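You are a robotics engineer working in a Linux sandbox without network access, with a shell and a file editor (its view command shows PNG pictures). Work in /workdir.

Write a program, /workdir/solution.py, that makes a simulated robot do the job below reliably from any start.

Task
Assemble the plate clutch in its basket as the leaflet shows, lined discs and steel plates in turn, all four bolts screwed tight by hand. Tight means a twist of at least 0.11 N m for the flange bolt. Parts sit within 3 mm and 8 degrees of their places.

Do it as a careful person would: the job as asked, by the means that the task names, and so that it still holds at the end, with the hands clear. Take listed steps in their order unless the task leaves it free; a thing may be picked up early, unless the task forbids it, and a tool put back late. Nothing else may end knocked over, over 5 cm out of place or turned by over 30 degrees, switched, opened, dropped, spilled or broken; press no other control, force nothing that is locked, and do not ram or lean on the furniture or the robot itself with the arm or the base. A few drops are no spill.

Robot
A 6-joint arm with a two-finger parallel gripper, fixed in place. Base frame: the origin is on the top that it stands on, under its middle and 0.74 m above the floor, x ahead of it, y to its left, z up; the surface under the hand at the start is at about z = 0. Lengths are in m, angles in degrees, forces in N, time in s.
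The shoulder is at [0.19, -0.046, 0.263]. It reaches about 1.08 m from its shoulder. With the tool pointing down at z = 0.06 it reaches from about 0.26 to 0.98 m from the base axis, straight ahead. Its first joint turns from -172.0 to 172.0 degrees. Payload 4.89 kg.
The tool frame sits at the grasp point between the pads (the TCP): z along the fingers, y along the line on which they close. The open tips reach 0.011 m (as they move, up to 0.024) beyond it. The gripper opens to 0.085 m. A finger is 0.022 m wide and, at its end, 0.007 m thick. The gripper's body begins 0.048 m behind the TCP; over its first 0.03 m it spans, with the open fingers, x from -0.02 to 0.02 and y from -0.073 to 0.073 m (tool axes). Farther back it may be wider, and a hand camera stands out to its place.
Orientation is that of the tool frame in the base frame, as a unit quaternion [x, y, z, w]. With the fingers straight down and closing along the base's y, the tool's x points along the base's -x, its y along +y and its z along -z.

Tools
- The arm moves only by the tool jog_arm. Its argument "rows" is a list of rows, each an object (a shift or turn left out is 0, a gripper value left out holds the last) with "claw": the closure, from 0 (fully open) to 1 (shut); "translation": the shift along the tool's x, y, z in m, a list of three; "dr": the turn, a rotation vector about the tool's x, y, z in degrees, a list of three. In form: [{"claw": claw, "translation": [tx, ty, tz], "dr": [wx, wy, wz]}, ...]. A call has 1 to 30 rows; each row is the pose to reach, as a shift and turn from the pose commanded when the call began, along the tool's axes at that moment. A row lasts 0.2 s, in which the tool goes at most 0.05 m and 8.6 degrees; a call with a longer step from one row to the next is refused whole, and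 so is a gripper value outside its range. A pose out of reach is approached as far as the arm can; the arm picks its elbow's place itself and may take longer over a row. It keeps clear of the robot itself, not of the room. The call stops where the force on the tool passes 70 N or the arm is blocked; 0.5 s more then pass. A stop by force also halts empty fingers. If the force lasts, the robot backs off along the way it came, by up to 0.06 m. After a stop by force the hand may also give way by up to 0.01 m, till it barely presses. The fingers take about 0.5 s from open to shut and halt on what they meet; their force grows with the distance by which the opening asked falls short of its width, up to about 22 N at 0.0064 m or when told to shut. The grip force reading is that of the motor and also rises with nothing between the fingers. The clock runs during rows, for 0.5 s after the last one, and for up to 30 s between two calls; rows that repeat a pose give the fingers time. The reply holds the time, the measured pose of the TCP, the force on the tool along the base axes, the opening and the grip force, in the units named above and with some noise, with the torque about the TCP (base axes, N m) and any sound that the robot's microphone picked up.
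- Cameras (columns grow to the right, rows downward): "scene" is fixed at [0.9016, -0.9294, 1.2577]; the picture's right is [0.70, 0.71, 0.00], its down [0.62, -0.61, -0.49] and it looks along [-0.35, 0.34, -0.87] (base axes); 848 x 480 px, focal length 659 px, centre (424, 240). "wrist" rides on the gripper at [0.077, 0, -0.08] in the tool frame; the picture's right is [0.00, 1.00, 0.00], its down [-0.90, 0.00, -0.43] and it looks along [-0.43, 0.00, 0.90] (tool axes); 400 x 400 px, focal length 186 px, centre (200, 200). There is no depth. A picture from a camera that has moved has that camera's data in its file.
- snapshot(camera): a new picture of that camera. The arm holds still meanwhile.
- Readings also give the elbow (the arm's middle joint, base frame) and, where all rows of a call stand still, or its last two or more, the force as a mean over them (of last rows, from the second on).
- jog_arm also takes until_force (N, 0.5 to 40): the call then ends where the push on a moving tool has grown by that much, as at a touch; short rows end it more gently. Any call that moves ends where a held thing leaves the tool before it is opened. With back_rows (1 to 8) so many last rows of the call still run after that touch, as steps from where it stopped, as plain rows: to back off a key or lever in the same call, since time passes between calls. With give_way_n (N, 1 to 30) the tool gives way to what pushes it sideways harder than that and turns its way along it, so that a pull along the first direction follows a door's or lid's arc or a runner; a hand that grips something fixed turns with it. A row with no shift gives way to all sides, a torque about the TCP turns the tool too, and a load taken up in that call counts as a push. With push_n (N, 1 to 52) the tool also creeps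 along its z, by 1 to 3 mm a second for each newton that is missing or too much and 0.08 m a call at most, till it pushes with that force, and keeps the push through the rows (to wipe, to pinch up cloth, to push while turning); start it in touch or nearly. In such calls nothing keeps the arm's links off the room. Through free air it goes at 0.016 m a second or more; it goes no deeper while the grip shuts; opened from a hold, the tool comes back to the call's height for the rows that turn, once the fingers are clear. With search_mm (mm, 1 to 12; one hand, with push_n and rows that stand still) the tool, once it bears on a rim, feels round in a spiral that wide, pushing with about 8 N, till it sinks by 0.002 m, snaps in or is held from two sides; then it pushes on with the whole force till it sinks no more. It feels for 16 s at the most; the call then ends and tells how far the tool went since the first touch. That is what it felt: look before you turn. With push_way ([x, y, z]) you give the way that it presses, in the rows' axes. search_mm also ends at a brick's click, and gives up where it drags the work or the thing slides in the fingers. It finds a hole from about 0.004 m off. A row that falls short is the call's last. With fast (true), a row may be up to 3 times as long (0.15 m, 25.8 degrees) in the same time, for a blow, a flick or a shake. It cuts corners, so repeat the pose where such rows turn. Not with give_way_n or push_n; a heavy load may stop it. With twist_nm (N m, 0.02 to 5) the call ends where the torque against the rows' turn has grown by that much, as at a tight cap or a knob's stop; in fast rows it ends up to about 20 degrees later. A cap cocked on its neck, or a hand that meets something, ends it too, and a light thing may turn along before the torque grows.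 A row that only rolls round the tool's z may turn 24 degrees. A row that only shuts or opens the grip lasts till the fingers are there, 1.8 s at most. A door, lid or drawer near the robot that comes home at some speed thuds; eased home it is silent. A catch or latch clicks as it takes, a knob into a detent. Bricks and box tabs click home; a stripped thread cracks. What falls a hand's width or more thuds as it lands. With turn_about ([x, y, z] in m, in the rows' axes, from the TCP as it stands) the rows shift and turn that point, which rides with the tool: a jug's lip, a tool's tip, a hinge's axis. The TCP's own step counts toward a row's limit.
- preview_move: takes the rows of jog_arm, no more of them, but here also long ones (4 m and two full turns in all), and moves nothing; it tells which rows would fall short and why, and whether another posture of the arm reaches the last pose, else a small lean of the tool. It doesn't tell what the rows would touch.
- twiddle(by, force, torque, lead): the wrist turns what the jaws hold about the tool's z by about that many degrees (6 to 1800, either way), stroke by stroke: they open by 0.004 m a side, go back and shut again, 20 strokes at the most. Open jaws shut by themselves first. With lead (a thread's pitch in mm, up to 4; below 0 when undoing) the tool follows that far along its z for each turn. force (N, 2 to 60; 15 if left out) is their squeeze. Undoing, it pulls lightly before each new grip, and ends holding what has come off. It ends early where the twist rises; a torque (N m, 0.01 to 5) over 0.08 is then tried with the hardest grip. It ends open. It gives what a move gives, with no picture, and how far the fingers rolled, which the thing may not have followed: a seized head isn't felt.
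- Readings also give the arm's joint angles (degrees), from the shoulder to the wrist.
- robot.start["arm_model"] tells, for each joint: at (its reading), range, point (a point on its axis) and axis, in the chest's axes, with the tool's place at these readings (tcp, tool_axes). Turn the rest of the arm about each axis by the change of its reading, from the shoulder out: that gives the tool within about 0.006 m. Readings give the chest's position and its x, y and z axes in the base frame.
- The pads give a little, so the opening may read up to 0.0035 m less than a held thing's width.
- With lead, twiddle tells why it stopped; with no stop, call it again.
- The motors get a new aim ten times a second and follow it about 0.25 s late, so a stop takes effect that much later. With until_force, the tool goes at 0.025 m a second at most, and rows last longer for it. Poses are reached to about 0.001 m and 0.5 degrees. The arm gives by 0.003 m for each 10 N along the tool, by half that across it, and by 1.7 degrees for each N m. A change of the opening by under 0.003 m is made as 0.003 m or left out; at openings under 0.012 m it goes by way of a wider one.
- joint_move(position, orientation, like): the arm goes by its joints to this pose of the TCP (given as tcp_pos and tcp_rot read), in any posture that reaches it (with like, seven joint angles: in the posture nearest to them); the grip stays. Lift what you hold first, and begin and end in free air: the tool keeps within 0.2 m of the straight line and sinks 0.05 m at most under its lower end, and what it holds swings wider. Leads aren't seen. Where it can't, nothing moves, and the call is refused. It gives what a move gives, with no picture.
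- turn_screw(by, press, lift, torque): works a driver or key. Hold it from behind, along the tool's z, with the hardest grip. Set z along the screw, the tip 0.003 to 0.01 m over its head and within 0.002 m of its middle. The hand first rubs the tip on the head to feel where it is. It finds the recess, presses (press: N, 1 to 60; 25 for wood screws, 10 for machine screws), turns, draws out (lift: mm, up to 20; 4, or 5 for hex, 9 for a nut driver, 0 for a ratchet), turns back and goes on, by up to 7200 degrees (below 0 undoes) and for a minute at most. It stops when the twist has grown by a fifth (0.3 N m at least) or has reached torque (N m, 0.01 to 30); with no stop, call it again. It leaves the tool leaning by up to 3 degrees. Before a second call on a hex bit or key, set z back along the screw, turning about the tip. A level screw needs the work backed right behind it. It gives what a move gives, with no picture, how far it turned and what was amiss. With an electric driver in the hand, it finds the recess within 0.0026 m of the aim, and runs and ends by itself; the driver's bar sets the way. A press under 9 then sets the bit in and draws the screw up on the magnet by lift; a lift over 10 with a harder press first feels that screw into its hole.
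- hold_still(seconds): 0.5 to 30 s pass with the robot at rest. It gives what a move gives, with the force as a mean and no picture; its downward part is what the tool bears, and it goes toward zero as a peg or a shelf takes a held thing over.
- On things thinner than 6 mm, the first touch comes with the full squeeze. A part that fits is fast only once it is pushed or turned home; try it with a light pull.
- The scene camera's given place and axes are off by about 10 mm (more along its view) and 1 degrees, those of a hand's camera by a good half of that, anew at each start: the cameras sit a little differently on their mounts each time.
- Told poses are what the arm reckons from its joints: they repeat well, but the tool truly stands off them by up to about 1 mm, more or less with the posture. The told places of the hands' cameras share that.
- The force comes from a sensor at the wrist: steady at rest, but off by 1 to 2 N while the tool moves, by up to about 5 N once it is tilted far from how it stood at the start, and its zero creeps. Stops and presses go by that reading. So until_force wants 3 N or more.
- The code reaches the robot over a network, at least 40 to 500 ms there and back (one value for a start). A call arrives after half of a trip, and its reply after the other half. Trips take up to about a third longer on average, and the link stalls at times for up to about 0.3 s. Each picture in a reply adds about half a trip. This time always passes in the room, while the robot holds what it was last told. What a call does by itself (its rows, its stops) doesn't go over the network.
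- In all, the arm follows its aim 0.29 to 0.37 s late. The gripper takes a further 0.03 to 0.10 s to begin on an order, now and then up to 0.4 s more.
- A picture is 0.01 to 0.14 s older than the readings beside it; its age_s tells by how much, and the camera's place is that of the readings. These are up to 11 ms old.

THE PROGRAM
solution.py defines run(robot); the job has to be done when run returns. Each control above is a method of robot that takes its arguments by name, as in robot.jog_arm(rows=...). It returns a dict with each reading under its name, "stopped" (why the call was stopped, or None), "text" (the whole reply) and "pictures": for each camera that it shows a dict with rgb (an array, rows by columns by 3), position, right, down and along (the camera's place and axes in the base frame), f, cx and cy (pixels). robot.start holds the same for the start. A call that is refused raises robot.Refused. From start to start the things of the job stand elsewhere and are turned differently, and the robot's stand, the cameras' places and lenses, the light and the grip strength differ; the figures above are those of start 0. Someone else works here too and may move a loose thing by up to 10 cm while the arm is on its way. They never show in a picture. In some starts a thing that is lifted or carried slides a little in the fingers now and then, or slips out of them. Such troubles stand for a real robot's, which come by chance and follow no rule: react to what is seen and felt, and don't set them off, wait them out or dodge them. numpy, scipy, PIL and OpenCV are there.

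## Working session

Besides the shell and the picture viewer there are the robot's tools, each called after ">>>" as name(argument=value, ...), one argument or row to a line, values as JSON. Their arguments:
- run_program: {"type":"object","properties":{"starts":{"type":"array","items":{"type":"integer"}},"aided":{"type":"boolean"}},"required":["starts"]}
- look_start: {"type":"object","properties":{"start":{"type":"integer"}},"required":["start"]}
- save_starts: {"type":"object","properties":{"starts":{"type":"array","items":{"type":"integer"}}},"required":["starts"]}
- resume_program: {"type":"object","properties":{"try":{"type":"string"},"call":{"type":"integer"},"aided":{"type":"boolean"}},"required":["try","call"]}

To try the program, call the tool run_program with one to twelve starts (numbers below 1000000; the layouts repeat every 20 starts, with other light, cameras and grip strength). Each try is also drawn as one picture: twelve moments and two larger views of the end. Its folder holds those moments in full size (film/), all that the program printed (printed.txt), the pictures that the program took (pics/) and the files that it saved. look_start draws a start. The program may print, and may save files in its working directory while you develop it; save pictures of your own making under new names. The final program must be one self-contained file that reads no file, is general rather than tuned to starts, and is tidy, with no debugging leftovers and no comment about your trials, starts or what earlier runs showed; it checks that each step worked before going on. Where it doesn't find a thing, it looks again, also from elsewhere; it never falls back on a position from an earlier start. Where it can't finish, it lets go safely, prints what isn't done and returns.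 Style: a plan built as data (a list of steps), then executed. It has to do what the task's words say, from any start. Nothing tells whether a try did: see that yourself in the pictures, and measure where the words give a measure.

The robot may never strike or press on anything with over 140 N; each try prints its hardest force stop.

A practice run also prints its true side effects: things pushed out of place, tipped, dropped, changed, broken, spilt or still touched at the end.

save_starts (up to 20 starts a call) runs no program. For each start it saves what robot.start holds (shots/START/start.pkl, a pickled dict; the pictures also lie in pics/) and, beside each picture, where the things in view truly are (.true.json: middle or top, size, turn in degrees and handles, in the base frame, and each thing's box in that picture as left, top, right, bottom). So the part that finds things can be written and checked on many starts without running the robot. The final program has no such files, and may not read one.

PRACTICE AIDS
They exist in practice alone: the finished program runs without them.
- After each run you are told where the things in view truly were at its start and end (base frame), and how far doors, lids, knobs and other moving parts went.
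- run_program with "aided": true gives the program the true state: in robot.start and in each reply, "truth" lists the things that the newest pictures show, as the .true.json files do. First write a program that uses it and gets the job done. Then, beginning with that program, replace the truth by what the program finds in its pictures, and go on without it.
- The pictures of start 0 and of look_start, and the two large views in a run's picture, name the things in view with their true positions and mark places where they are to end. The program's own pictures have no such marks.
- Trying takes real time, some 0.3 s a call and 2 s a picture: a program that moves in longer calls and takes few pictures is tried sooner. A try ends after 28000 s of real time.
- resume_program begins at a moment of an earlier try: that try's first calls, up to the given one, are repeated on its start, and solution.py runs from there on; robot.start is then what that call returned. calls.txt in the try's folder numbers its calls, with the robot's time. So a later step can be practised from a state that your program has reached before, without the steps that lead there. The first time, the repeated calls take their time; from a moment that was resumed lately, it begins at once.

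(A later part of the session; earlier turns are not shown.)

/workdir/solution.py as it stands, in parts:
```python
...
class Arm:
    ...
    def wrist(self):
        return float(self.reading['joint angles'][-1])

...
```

>>> run_program(
  starts=[275,264,271,295,266,269,272,276,278,265],
  aided=false,
)

```text
start 275: the program ran to its end; ended at 1373 s after 655 calls; force stops 0; side effects: none; picture: runs/060_start275/film.png
truly, at the start (base frame, m): centre washer middle [0.547, -0.33, 0.021], turned 90.0 degrees; splined centre middle [0.517, -0.435, 0.032], turned 90.0 degrees; lined disc middle [0.337, -0.576, 0.026], turned 90.0 degrees; toothed steel plate middle [0.337, -0.154, 0.025], turned 90.0 degrees; lined disc middle [0.337, -0.72, 0.026], turned 90.0 degrees; toothed steel plate middle [0.337, -0.01, 0.025], turned 90.0 degrees; lined disc middle [0.507, -0.576, 0.026], turned 90.0 degrees; toothed steel plate middle [0.507, -0.154, 0.025], turned 90.0 degrees; lined disc middle [0.507, -0.72, 0.026], turned 90.0 degrees; push piece middle [0.506, -0.263, 0.03], turned 173.0 degrees; spring cover middle [0.507, -0.01, 0.027], turned 90.0 degrees; blue spring middle [0.409, -0.467, 0.027], turned -117.0 degrees; blue spring middle [0.376, -0.475, 0.027], turned 90.0 degrees; blue spring middle [0.256, -0.471, 0.027], turned 150.0 degrees; blue spring middle [0.294, -0.474, 0.027], turned 10.0 degrees; flange bolt middle [0.447, -0.284, 0.022], turned -141.0 degrees
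truly, at the end (base frame, m): lined disc middle [0.347, -0.365, 0.067], turned 45.0 degrees; push piece middle [0.348, -0.366, 0.073], turned 172.0 degrees; spring cover middle [0.348, -0.366, 0.073], turned 89.0 degrees; flange bolt middle [0.366, -0.385, 0.088], turned -119.0 degrees; flange bolt middle [0.367, -0.346, 0.088], turned 47.0 degrees; flange bolt middle [0.328, -0.346, 0.088], turned 86.0 degrees; flange bolt middle [0.328, -0.384, 0.088], turned 48.0 degrees; basket on its holder middle [0.347, -0.365, 0.046], turned 90.0 degrees; plate clutch leaflet middle [0.102, -0.456, 0.133], turned 85.0 degrees; plate clutch board middle [0.422, -0.365, 0.014], turned 90.0 degrees
steel plate 3: the part slipped out of the fingers
A bolt is tightened with 0.37 N m.
A bolt is tightened with 0.38 N m.
A bolt is tightened with 0.34 N m.
flange bolt 4: the fingers met something on the way to the flange bolt
flange bolt 4: the fingers do not hold the flange bolt
A bolt is tightened with 0.36 N m.
The clutch is assembled.

start 264: the program ran to its end; ended at 919 s after 526 calls; force stops 0; side effects: none; picture: runs/060_start264/film.png
truly, at the start (base frame, m): centre washer middle [0.547, -0.38, 0.021], turned 90.0 degrees; splined centre middle [0.517, -0.485, 0.032], turned 90.0 degrees; lined disc middle [0.337, -0.626, 0.026], turned 90.0 degrees; toothed steel plate middle [0.337, -0.204, 0.025], turned 90.0 degrees; lined disc middle [0.337, -0.77, 0.026], turned 90.0 degrees; toothed steel plate middle [0.337, -0.06, 0.025], turned 90.0 degrees; lined disc middle [0.507, -0.626, 0.026], turned 90.0 degrees; toothed steel plate middle [0.507, -0.204, 0.025], turned 90.0 degrees; lined disc middle [0.507, -0.77, 0.026], turned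 90.0 degrees; push piece middle [0.511, -0.319, 0.03], turned -9.0 degrees; spring cover middle [0.507, -0.06, 0.027], turned 90.0 degrees; blue spring middle [0.498, -0.355, 0.027], turned 22.0 degrees; blue spring middle [0.376, -0.525, 0.027], turned 90.0 degrees; blue spring middle [0.34, -0.533, 0.027], turned 122.0 degrees; blue spring middle [0.258, -0.52, 0.027], turned -27.0 degrees; flange bolt middle [0.444, -0.305, 0.026], turned 90.0 degrees
truly, at the end (base frame, m): lined disc middle [0.346, -0.415, 0.067], turned 45.0 degrees; push piece middle [0.346, -0.415, 0.073], turned -9.0 degrees; spring cover middle [0.346, -0.415, 0.073], turned 90.0 degrees; flange bolt middle [0.365, -0.434, 0.088], turned 56.0 degrees; flange bolt middle [0.365, -0.396, 0.088], turned 59.0 degrees; flange bolt middle [0.327, -0.396, 0.088], turned 96.0 degrees; flange bolt middle [0.327, -0.434, 0.088], turned 59.0 degrees; plate clutch leaflet middle [0.107, -0.489, 0.133], turned 91.0 degrees; basket on its holder middle [0.346, -0.415, 0.046], turned 90.0 degrees; plate clutch board middle [0.421, -0.415, 0.014], turned 90.0 degrees
A bolt is tightened with 0.27 N m.
A bolt is tightened with 0.22 N m.
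A bolt is tightened with 0.23 N m.
A bolt is tightened with 0.24 N m.
The clutch is assembled.

start 271: the program ran to its end; ended at 1409 s after 700 calls; force stops 0; side effects: none; picture: runs/060_start271/film.png
truly, at the start (base frame, m): centre washer middle [0.547, -0.33, 0.021], turned 90.0 degrees; splined centre middle [0.517, -0.435, 0.032], turned 90.0 degrees; lined disc middle [0.337, -0.576, 0.026], turned 90.0 degrees; toothed steel plate middle [0.337, -0.154, 0.025], turned 90.0 degrees; lined disc middle [0.337, -0.72, 0.026], turned 90.0 degrees; toothed steel plate middle [0.337, -0.01, 0.025], turned 90.0 degrees; lined disc middle [0.507, -0.576, 0.026], turned 90.0 degrees; toothed steel plate middle [0.507, -0.154, 0.025], turned 90.0 degrees; lined disc middle [0.507, -0.72, 0.026], turned 90.0 degrees; push piece middle [0.486, -0.285, 0.03], turned -81.0 degrees; spring cover middle [0.507, -0.01, 0.027], turned 90.0 degrees; blue spring middle [0.424, -0.475, 0.027], turned 90.0 degrees; blue spring middle [0.378, -0.461, 0.027], turned 23.0 degrees; blue spring middle [0.343, -0.483, 0.027], turned -25.0 degrees; blue spring middle [0.28, -0.475, 0.027], turned 90.0 degrees; flange bolt middle [0.444, -0.255, 0.026], turned 90.0 degrees
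truly, at the end (base frame, m): lined disc middle [0.346, -0.365, 0.067], turned 89.0 degrees; push piece middle [0.346, -0.365, 0.073], turned -171.0 degrees; spring cover middle [0.346, -0.365, 0.073], turned 89.0 degrees; flange bolt middle [0.365, -0.346, 0.088], turned 49.0 degrees; flange bolt middle [0.327, -0.384, 0.088], turned 54.0 degrees; flange bolt middle [0.327, -0.346, 0.088], turned 95.0 degrees; flange bolt middle [0.365, -0.384, 0.088], turned -98.0 degrees; plate clutch leaflet middle [0.143, -0.396, 0.133], turned 88.0 degrees; basket on its holder middle [0.346, -0.365, 0.046], turned 90.0 degrees; plate clutch board middle [0.421, -0.365, 0.014], turned 90.0 degrees
lined disc 3: the lined disc is not to be seen on the fingers
A bolt is tightened with 0.30 N m.
A bolt is tightened with 0.27 N m.
A bolt is tightened with 0.26 N m.
A bolt is tightened with 0.26 N m.
The clutch is assembled.

start 295: the program ran to its end; ended at 1070 s after 658 calls; force stops 0; side effects: none; picture: runs/060_start295/film.png
truly, at the start (base frame, m): centre washer middle [0.547, -0.33, 0.021], turned 90.0 degrees; splined centre middle [0.517, -0.435, 0.032], turned 90.0 degrees; lined disc middle [0.337, -0.576, 0.026], turned 90.0 degrees; toothed steel plate middle [0.337, -0.154, 0.025], turned 90.0 degrees; lined disc middle [0.337, -0.72, 0.026], turned 90.0 degrees; toothed steel plate middle [0.337, -0.01, 0.025], turned 90.0 degrees; lined disc middle [0.507, -0.576, 0.026], turned 90.0 degrees; toothed steel plate middle [0.507, -0.154, 0.025], turned 90.0 degrees; lined disc middle [0.507, -0.72, 0.026], turned 90.0 degrees; push piece middle [0.506, -0.263, 0.03], turned 173.0 degrees; spring cover middle [0.507, -0.01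, 0.027], turned 90.0 degrees; blue spring middle [0.409, -0.467, 0.027], turned -117.0 degrees; blue spring middle [0.376, -0.475, 0.027], turned 90.0 degrees; blue spring middle [0.256, -0.471, 0.027], turned 150.0 degrees; blue spring middle [0.294, -0.474, 0.027], turned 10.0 degrees; flange bolt middle [0.447, -0.284, 0.022], turned -141.0 degrees
truly, at the end (base frame, m): lined disc middle [0.347, -0.365, 0.067], turned 44.0 degrees; push piece middle [0.346, -0.366, 0.073], turned 82.0 degrees; spring cover middle [0.346, -0.366, 0.073], turned 89.0 degrees; flange bolt middle [0.365, -0.385, 0.088], turned -106.0 degrees; flange bolt middle [0.366, -0.347, 0.088], turned 63.0 degrees; flange bolt middle [0.328, -0.346, 0.088], turned 104.0 degrees; flange bolt middle [0.327, -0.384, 0.088], turned 62.0 degrees; basket on its holder middle [0.347, -0.365, 0.046], turned 90.0 degrees; plate clutch leaflet middle [0.102, -0.456, 0.133], turned 85.0 degrees; plate clutch board middle [0.422, -0.365, 0.014], turned 90.0 degrees
A bolt is tightened with 0.24 N m.
A bolt is tightened with 0.21 N m.
A bolt is tightened with 0.22 N m.
flange bolt 4: the fingers met something on the way to the flange bolt
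flange bolt 4: the fingers do not hold the flange bolt
A bolt is tightened with 0.22 N m.
The clutch is assembled.

start 266: the program ran to its end; ended at 1199 s after 562 calls; force stops 0; side effects: none; picture: runs/060_start266/film.png
truly, at the start (base frame, m): centre washer middle [0.497, -0.38, 0.021], turned 90.0 degrees; splined centre middle [0.467, -0.485, 0.032], turned 90.0 degrees; lined disc middle [0.287, -0.626, 0.026], turned 90.0 degrees; toothed steel plate middle [0.287, -0.204, 0.025], turned 90.0 degrees; lined disc middle [0.287, -0.77, 0.026], turned 90.0 degrees; toothed steel plate middle [0.287, -0.06, 0.025], turned 90.0 degrees; lined disc middle [0.457, -0.626, 0.026], turned 90.0 degrees; toothed steel plate middle [0.457, -0.204, 0.025], turned 90.0 degrees; lined disc middle [0.457, -0.77, 0.026], turned 90.0 degrees; push piece middle [0.44, -0.332, 0.03], turned 60.0 degrees; spring cover middle [0.521, 0.005, 0.027], turned 91.0 degrees; blue spring middle [0.374, -0.525, 0.027], turned 90.0 degrees; blue spring middle [0.322, -0.538, 0.027], turned -71.0 degrees; blue spring middle [0.278, -0.525, 0.027], turned 90.0 degrees; blue spring middle [0.23, -0.525, 0.027], turned 90.0 degrees; flange bolt middle [0.439, -0.395, 0.022], turned -118.0 degrees
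truly, at the end (base frame, m): lined disc middle [0.296, -0.415, 0.067], turned 90.0 degrees; push piece middle [0.296, -0.415, 0.073], turned 60.0 degrees; spring cover middle [0.296, -0.415, 0.073], turned 90.0 degrees; flange bolt middle [0.314, -0.435, 0.088], turned -126.0 degrees; flange bolt middle [0.276, -0.434, 0.088], turned -61.0 degrees; flange bolt middle [0.277, -0.396, 0.088], turned 7.0 degrees; flange bolt middle [0.315, -0.396, 0.088], turned 50.0 degrees; basket on its holder middle [0.296, -0.415, 0.046], turned 90.0 degrees; plate clutch leaflet middle [0.041, -0.459, 0.133], turned 89.0 degrees; plate clutch board middle [0.371, -0.415, 0.014], turned 90.0 degrees
A bolt is tightened with 0.29 N m.
A bolt is tightened with 0.33 N m.
A bolt is tightened with 0.33 N m.
A bolt is tightened with 0.31 N m.
The clutch is assembled.

start 269: the program ran to its end; ended at 1189 s after 650 calls; force stops 0; side effects: none; picture: runs/060_start269/film.png
truly, at the start (base frame, m): centre washer middle [0.497, -0.38, 0.021], turned 90.0 degrees; splined centre middle [0.467, -0.485, 0.032], turned 90.0 degrees; lined disc middle [0.287, -0.626, 0.026], turned 90.0 degrees; toothed steel plate middle [0.287, -0.204, 0.025], turned 90.0 degrees; lined disc middle [0.287, -0.77, 0.026], turned 90.0 degrees; toothed steel plate middle [0.287, -0.06, 0.025], turned 90.0 degrees; lined disc middle [0.457, -0.626, 0.026], turned 90.0 degrees; toothed steel plate middle [0.457, -0.204, 0.025], turned 90.0 degrees; lined disc middle [0.457, -0.77, 0.026], turned 90.0 degrees; push piece middle [0.401, -0.344, 0.03], turned -86.0 degrees; spring cover middle [0.457, -0.06, 0.027], turned 90.0 degrees; blue spring middle [0.374, -0.525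, 0.027], turned 90.0 degrees; blue spring middle [0.326, -0.525, 0.027], turned 90.0 degrees; blue spring middle [0.278, -0.525, 0.027], turned 90.0 degrees; blue spring middle [0.23, -0.525, 0.027], turned 90.0 degrees; flange bolt middle [0.419, -0.391, 0.022], turned 6.0 degrees
truly, at the end (base frame, m): lined disc middle [0.297, -0.415, 0.067], turned 89.0 degrees; push piece middle [0.297, -0.415, 0.073], turned -85.0 degrees; spring cover middle [0.297, -0.415, 0.073], turned 89.0 degrees; flange bolt middle [0.278, -0.396, 0.088], turned 71.0 degrees; flange bolt middle [0.316, -0.396, 0.088], turned 68.0 degrees; flange bolt middle [0.278, -0.434, 0.088], turned 24.0 degrees; flange bolt middle [0.316, -0.434, 0.088], turned -117.0 degrees; plate clutch leaflet middle [0.047, -0.471, 0.133], turned 90.0 degrees; basket on its holder middle [0.297, -0.415, 0.046], turned 90.0 degrees; plate clutch board middle [0.372, -0.415, 0.014], turned 90.0 degrees
splined centre: the part slipped out of the fingers
flange bolt 1: the part slipped out of the fingers
A bolt is tightened with 0.18 N m.
A bolt is tightened with 0.18 N m.
A bolt is tightened with 0.17 N m.
A bolt is tightened with 0.17 N m.
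The clutch is assembled.

start 272: the program ran to its end; ended at 1201 s after 580 calls; force stops 0; side effects: none; picture: runs/060_start272/film.png
truly, at the start (base frame, m): centre washer middle [0.497, -0.38, 0.021], turned 90.0 degrees; splined centre middle [0.467, -0.485, 0.032], turned 90.0 degrees; lined disc middle [0.287, -0.626, 0.026], turned 90.0 degrees; toothed steel plate middle [0.287, -0.204, 0.025], turned 90.0 degrees; lined disc middle [0.287, -0.77, 0.026], turned 90.0 degrees; toothed steel plate middle [0.287, -0.06, 0.025], turned 90.0 degrees; lined disc middle [0.457, -0.626, 0.026], turned 90.0 degrees; toothed steel plate middle [0.457, -0.204, 0.025], turned 90.0 degrees; lined disc middle [0.457, -0.77, 0.026], turned 90.0 degrees; push piece middle [0.491, -0.338, 0.03], turned -14.0 degrees; spring cover middle [0.457, -0.06, 0.027], turned 90.0 degrees; blue spring middle [0.43, -0.349, 0.027], turned 92.0 degrees; blue spring middle [0.373, -0.526, 0.027], turned -123.0 degrees; blue spring middle [0.278, -0.525, 0.027], turned 90.0 degrees; blue spring middle [0.23, -0.525, 0.027], turned 90.0 degrees; flange bolt middle [0.41, -0.398, 0.022], turned 124.0 degrees
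truly, at the end (base frame, m): lined disc middle [0.296, -0.415, 0.067], turned 45.0 degrees; push piece middle [0.296, -0.415, 0.073], turned 75.0 degrees; spring cover middle [0.296, -0.415, 0.073], turned 90.0 degrees; flange bolt middle [0.315, -0.434, 0.088], turned -124.0 degrees; flange bolt middle [0.315, -0.396, 0.088], turned 60.0 degrees; flange bolt middle [0.277, -0.396, 0.088], turned 100.0 degrees; flange bolt middle [0.277, -0.434, 0.088], turned 60.0 degrees; plate clutch leaflet middle [0.044, -0.46, 0.133], turned 93.0 degrees; basket on its holder middle [0.296, -0.415, 0.046], turned 90.0 degrees; plate clutch board middle [0.371, -0.415, 0.014], turned 90.0 degrees
A bolt is tightened with 0.24 N m.
A bolt is tightened with 0.23 N m.
A bolt is tightened with 0.21 N m.
A bolt is tightened with 0.20 N m.
The clutch is assembled.

start 276: the program ran to its end; ended at 1343 s after 794 calls; force stops 0; side effects: none; picture: runs/060_start276/film.png
truly, at the start (base frame, m): centre washer middle [0.547, -0.33, 0.021], turned 90.0 degrees; splined centre middle [0.517, -0.435, 0.032], turned 90.0 degrees; lined disc middle [0.337, -0.576, 0.026], turned 90.0 degrees; toothed steel plate middle [0.337, -0.154, 0.025], turned 90.0 degrees; lined disc middle [0.337, -0.72, 0.026], turned 90.0 degrees; toothed steel plate middle [0.337, -0.01, 0.025], turned 90.0 degrees; lined disc middle [0.507, -0.576, 0.026], turned 90.0 degrees; toothed steel plate middle [0.507, -0.154, 0.025], turned 90.0 degrees; lined disc middle [0.507, -0.72, 0.026], turned 90.0 degrees; push piece middle [0.535, -0.286, 0.03], turned -165.0 degrees; spring cover middle [0.507, -0.01, 0.027], turned 90.0 degrees; blue spring middle [0.395, -0.481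, 0.027], turned -102.0 degrees; blue spring middle [0.485, -0.343, 0.027], turned 171.0 degrees; blue spring middle [0.447, -0.346, 0.027], turned 165.0 degrees; blue spring middle [0.28, -0.475, 0.027], turned 90.0 degrees; flange bolt middle [0.495, -0.306, 0.022], turned -44.0 degrees
truly, at the end (base frame, m): lined disc middle [0.346, -0.365, 0.067], turned 90.0 degrees; push piece middle [0.345, -0.365, 0.073], turned 121.0 degrees; spring cover middle [0.345, -0.366, 0.073], turned 91.0 degrees; flange bolt middle [0.326, -0.385, 0.088], turned -45.0 degrees; flange bolt middle [0.364, -0.346, 0.088], turned 62.0 degrees; flange bolt middle [0.326, -0.347, 0.088], turned 34.0 degrees; flange bolt middle [0.365, -0.385, 0.088], turned 76.0 degrees; plate clutch leaflet middle [0.112, -0.374, 0.133], turned 88.0 degrees; basket on its holder middle [0.346, -0.365, 0.046], turned 90.0 degrees; plate clutch board middle [0.421, -0.365, 0.014], turned 90.0 degrees
spring 2: the spring is not where it was seen
A bolt is tightened with 0.19 N m.
A bolt is tightened with 0.22 N m.
A bolt is tightened with 0.19 N m.
flange bolt 4: the fingers met something on the way to the flange bolt
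flange bolt 4: the fingers met something on the way to the flange bolt
flange bolt 4: the flange bolt is not where it was seen
A bolt is tightened with 0.20 N m.
The clutch is assembled.

start 278: the program ran to its end; ended at 1311 s after 704 calls; force stops 0; side effects: none; picture: runs/060_start278/film.png
truly, at the start (base frame, m): centre washer middle [0.547, -0.33, 0.021], turned 90.0 degrees; splined centre middle [0.517, -0.435, 0.032], turned 90.0 degrees; lined disc middle [0.337, -0.576, 0.026], turned 90.0 degrees; toothed steel plate middle [0.337, -0.154, 0.025], turned 90.0 degrees; lined disc middle [0.337, -0.72, 0.026], turned 90.0 degrees; toothed steel plate middle [0.337, -0.01, 0.025], turned 90.0 degrees; lined disc middle [0.507, -0.576, 0.026], turned 90.0 degrees; toothed steel plate middle [0.507, -0.154, 0.025], turned 90.0 degrees; lined disc middle [0.507, -0.72, 0.026], turned 90.0 degrees; push piece middle [0.516, -0.283, 0.03], turned 80.0 degrees; spring cover middle [0.507, -0.01, 0.027], turned 90.0 degrees; blue spring middle [0.473, -0.334, 0.027], turned 88.0 degrees; blue spring middle [0.376, -0.475, 0.027], turned 90.0 degrees; blue spring middle [0.328, -0.475, 0.027], turned 90.0 degrees; blue spring middle [0.28, -0.475, 0.027], turned 90.0 degrees; flange bolt middle [0.444, -0.255, 0.026], turned 90.0 degrees
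truly, at the end (base frame, m): lined disc middle [0.346, -0.366, 0.067], turned 44.0 degrees; push piece middle [0.345, -0.366, 0.073], turned 80.0 degrees; spring cover middle [0.345, -0.366, 0.073], turned 90.0 degrees; flange bolt middle [0.364, -0.346, 0.088], turned 59.0 degrees; flange bolt middle [0.327, -0.385, 0.088], turned 58.0 degrees; flange bolt middle [0.326, -0.347, 0.088], turned 98.0 degrees; flange bolt middle [0.365, -0.385, 0.088], turned -50.0 degrees; plate clutch leaflet middle [0.131, -0.359, 0.133], turned 91.0 degrees; basket on its holder middle [0.346, -0.366, 0.046], turned 90.0 degrees; plate clutch board middle [0.421, -0.365, 0.014], turned 90.0 degrees
lined disc 1: the lined disc is not to be seen on the fingers
A bolt is tightened with 0.25 N m.
A bolt is tightened with 0.24 N m.
A bolt is tightened with 0.23 N m.
A bolt is tightened with 0.23 N m.
The clutch is assembled.

start 265: the program ran to its end; ended at 991 s after 546 calls; force stops 0; side effects: none; picture: runs/060_start265/film.png
truly, at the start (base frame, m): centre washer middle [0.547, -0.38, 0.021], turned 90.0 degrees; splined centre middle [0.517, -0.485, 0.032], turned 90.0 degrees; lined disc middle [0.337, -0.626, 0.026], turned 90.0 degrees; toothed steel plate middle [0.337, -0.204, 0.025], turned 90.0 degrees; lined disc middle [0.337, -0.77, 0.026], turned 90.0 degrees; toothed steel plate middle [0.337, -0.06, 0.025], turned 90.0 degrees; lined disc middle [0.507, -0.626, 0.026], turned 90.0 degrees; toothed steel plate middle [0.507, -0.204, 0.025], turned 90.0 degrees; lined disc middle [0.507, -0.77, 0.026], turned 90.0 degrees; push piece middle [0.547, -0.31, 0.032], turned 90.0 degrees; spring cover middle [0.507, -0.06, 0.027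], turned 90.0 degrees; blue spring middle [0.424, -0.525, 0.027], turned 90.0 degrees; blue spring middle [0.468, -0.339, 0.027], turned -160.0 degrees; blue spring middle [0.49, -0.385, 0.027], turned -64.0 degrees; blue spring middle [0.28, -0.525, 0.027], turned 90.0 degrees; flange bolt middle [0.444, -0.305, 0.026], turned 90.0 degrees
truly, at the end (base frame, m): lined disc middle [0.346, -0.415, 0.067], turned 90.0 degrees; push piece middle [0.346, -0.414, 0.073], turned 91.0 degrees; spring cover middle [0.346, -0.415, 0.073], turned 89.0 degrees; blue spring middle [0.327, -0.433, 0.075], turned 119.0 degrees; blue spring middle [0.365, -0.396, 0.075], turned -146.0 degrees; blue spring middle [0.364, -0.434, 0.075], turned -96.0 degrees; blue spring middle [0.328, -0.395, 0.075], turned 58.0 degrees; flange bolt middle [0.365, -0.434, 0.088], turned 90.0 degrees; flange bolt middle [0.365, -0.396, 0.088], turned 44.0 degrees; flange bolt middle [0.327, -0.395, 0.088], turned 3.0 degrees; flange bolt middle [0.327, -0.434, 0.088], turned 45.0 degrees; plate clutch leaflet middle [0.118, -0.446, 0.133], turned 95.0 degrees; basket on its holder middle [0.346, -0.415, 0.046], turned 90.0 degrees; plate clutch board middle [0.421, -0.415, 0.014], turned 90.0 degrees
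lined disc 1: the lined disc is not to be seen on the fingers
A bolt is tightened with 0.39 N m.
A bolt is tightened with 0.36 N m.
A bolt is tightened with 0.38 N m.
A bolt is tightened with 0.37 N m.
The clutch is assembled.
```

```bash
cd /workdir && cmp solution.py runs/060_start275/solution.py && echo same && python - <<'E'
from PIL import Image, ImageDraw
import glob
M=Image.new('RGB',(390*4,286*3))
for i,s in enumerate([275,264,271,295,266,269,272,276,278,265]):
    p=max(glob.glob(f'runs/060_start{s}/pics/*wrist.png'),key=lambda p:int(p.split('/')[-1].split('_')[0]))
    im=Image.open(p).convert('RGB').crop((60,0,360,220)).resize((390,286),Image.LANCZOS)
    ImageDraw.Draw(im).text((4,4),str(s),fill=(255,255,0))
    M.paste(im,(390*(i%4),286*(i//4)))
M.save('dev/ends_060.png')
E
```

```text
same
```

View /workdir/dev/ends_060.png

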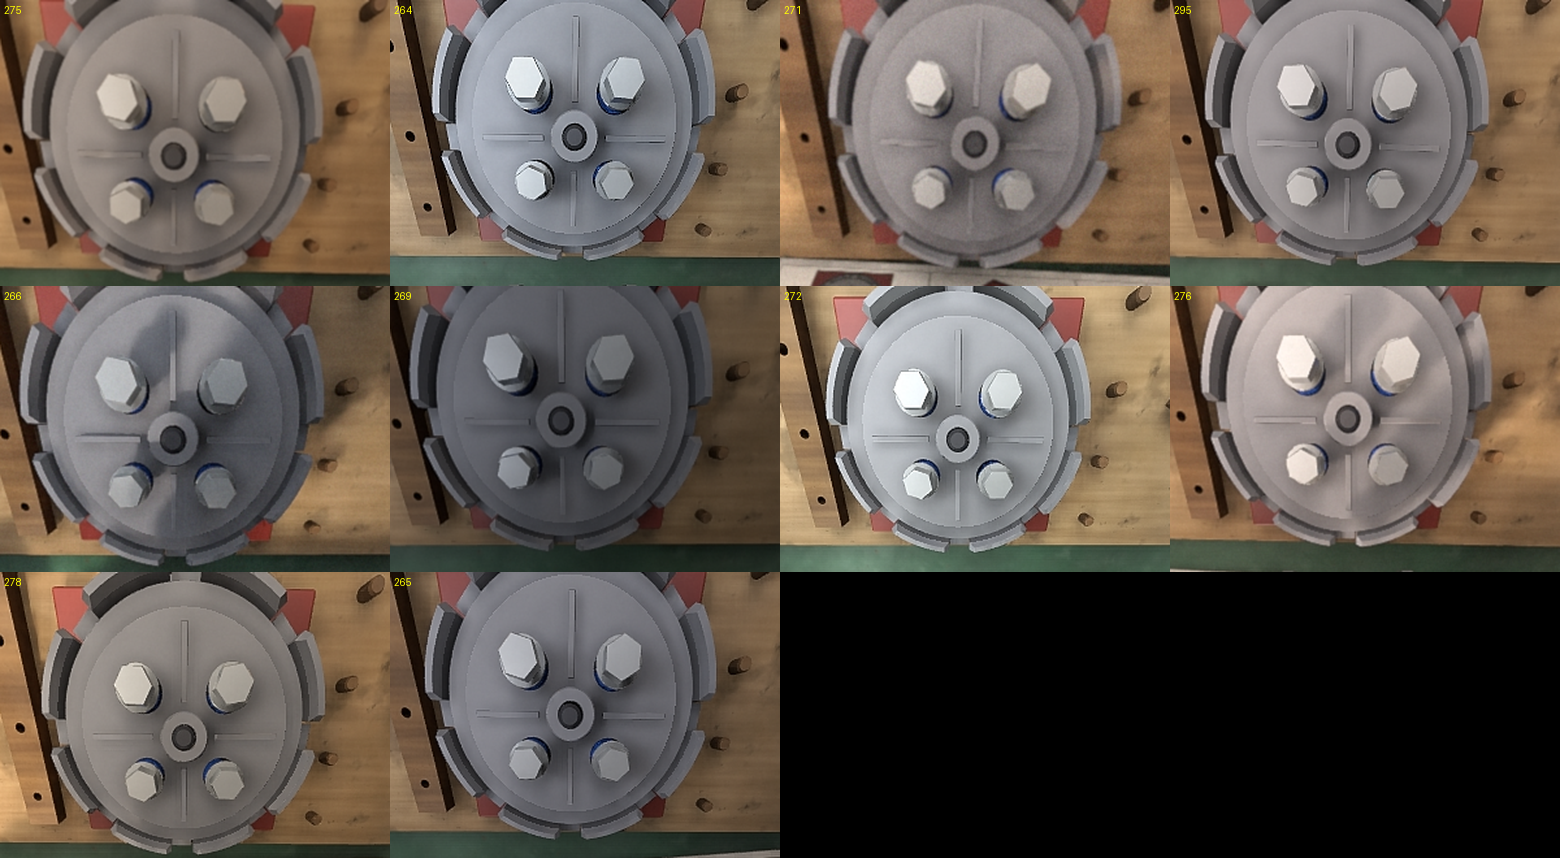

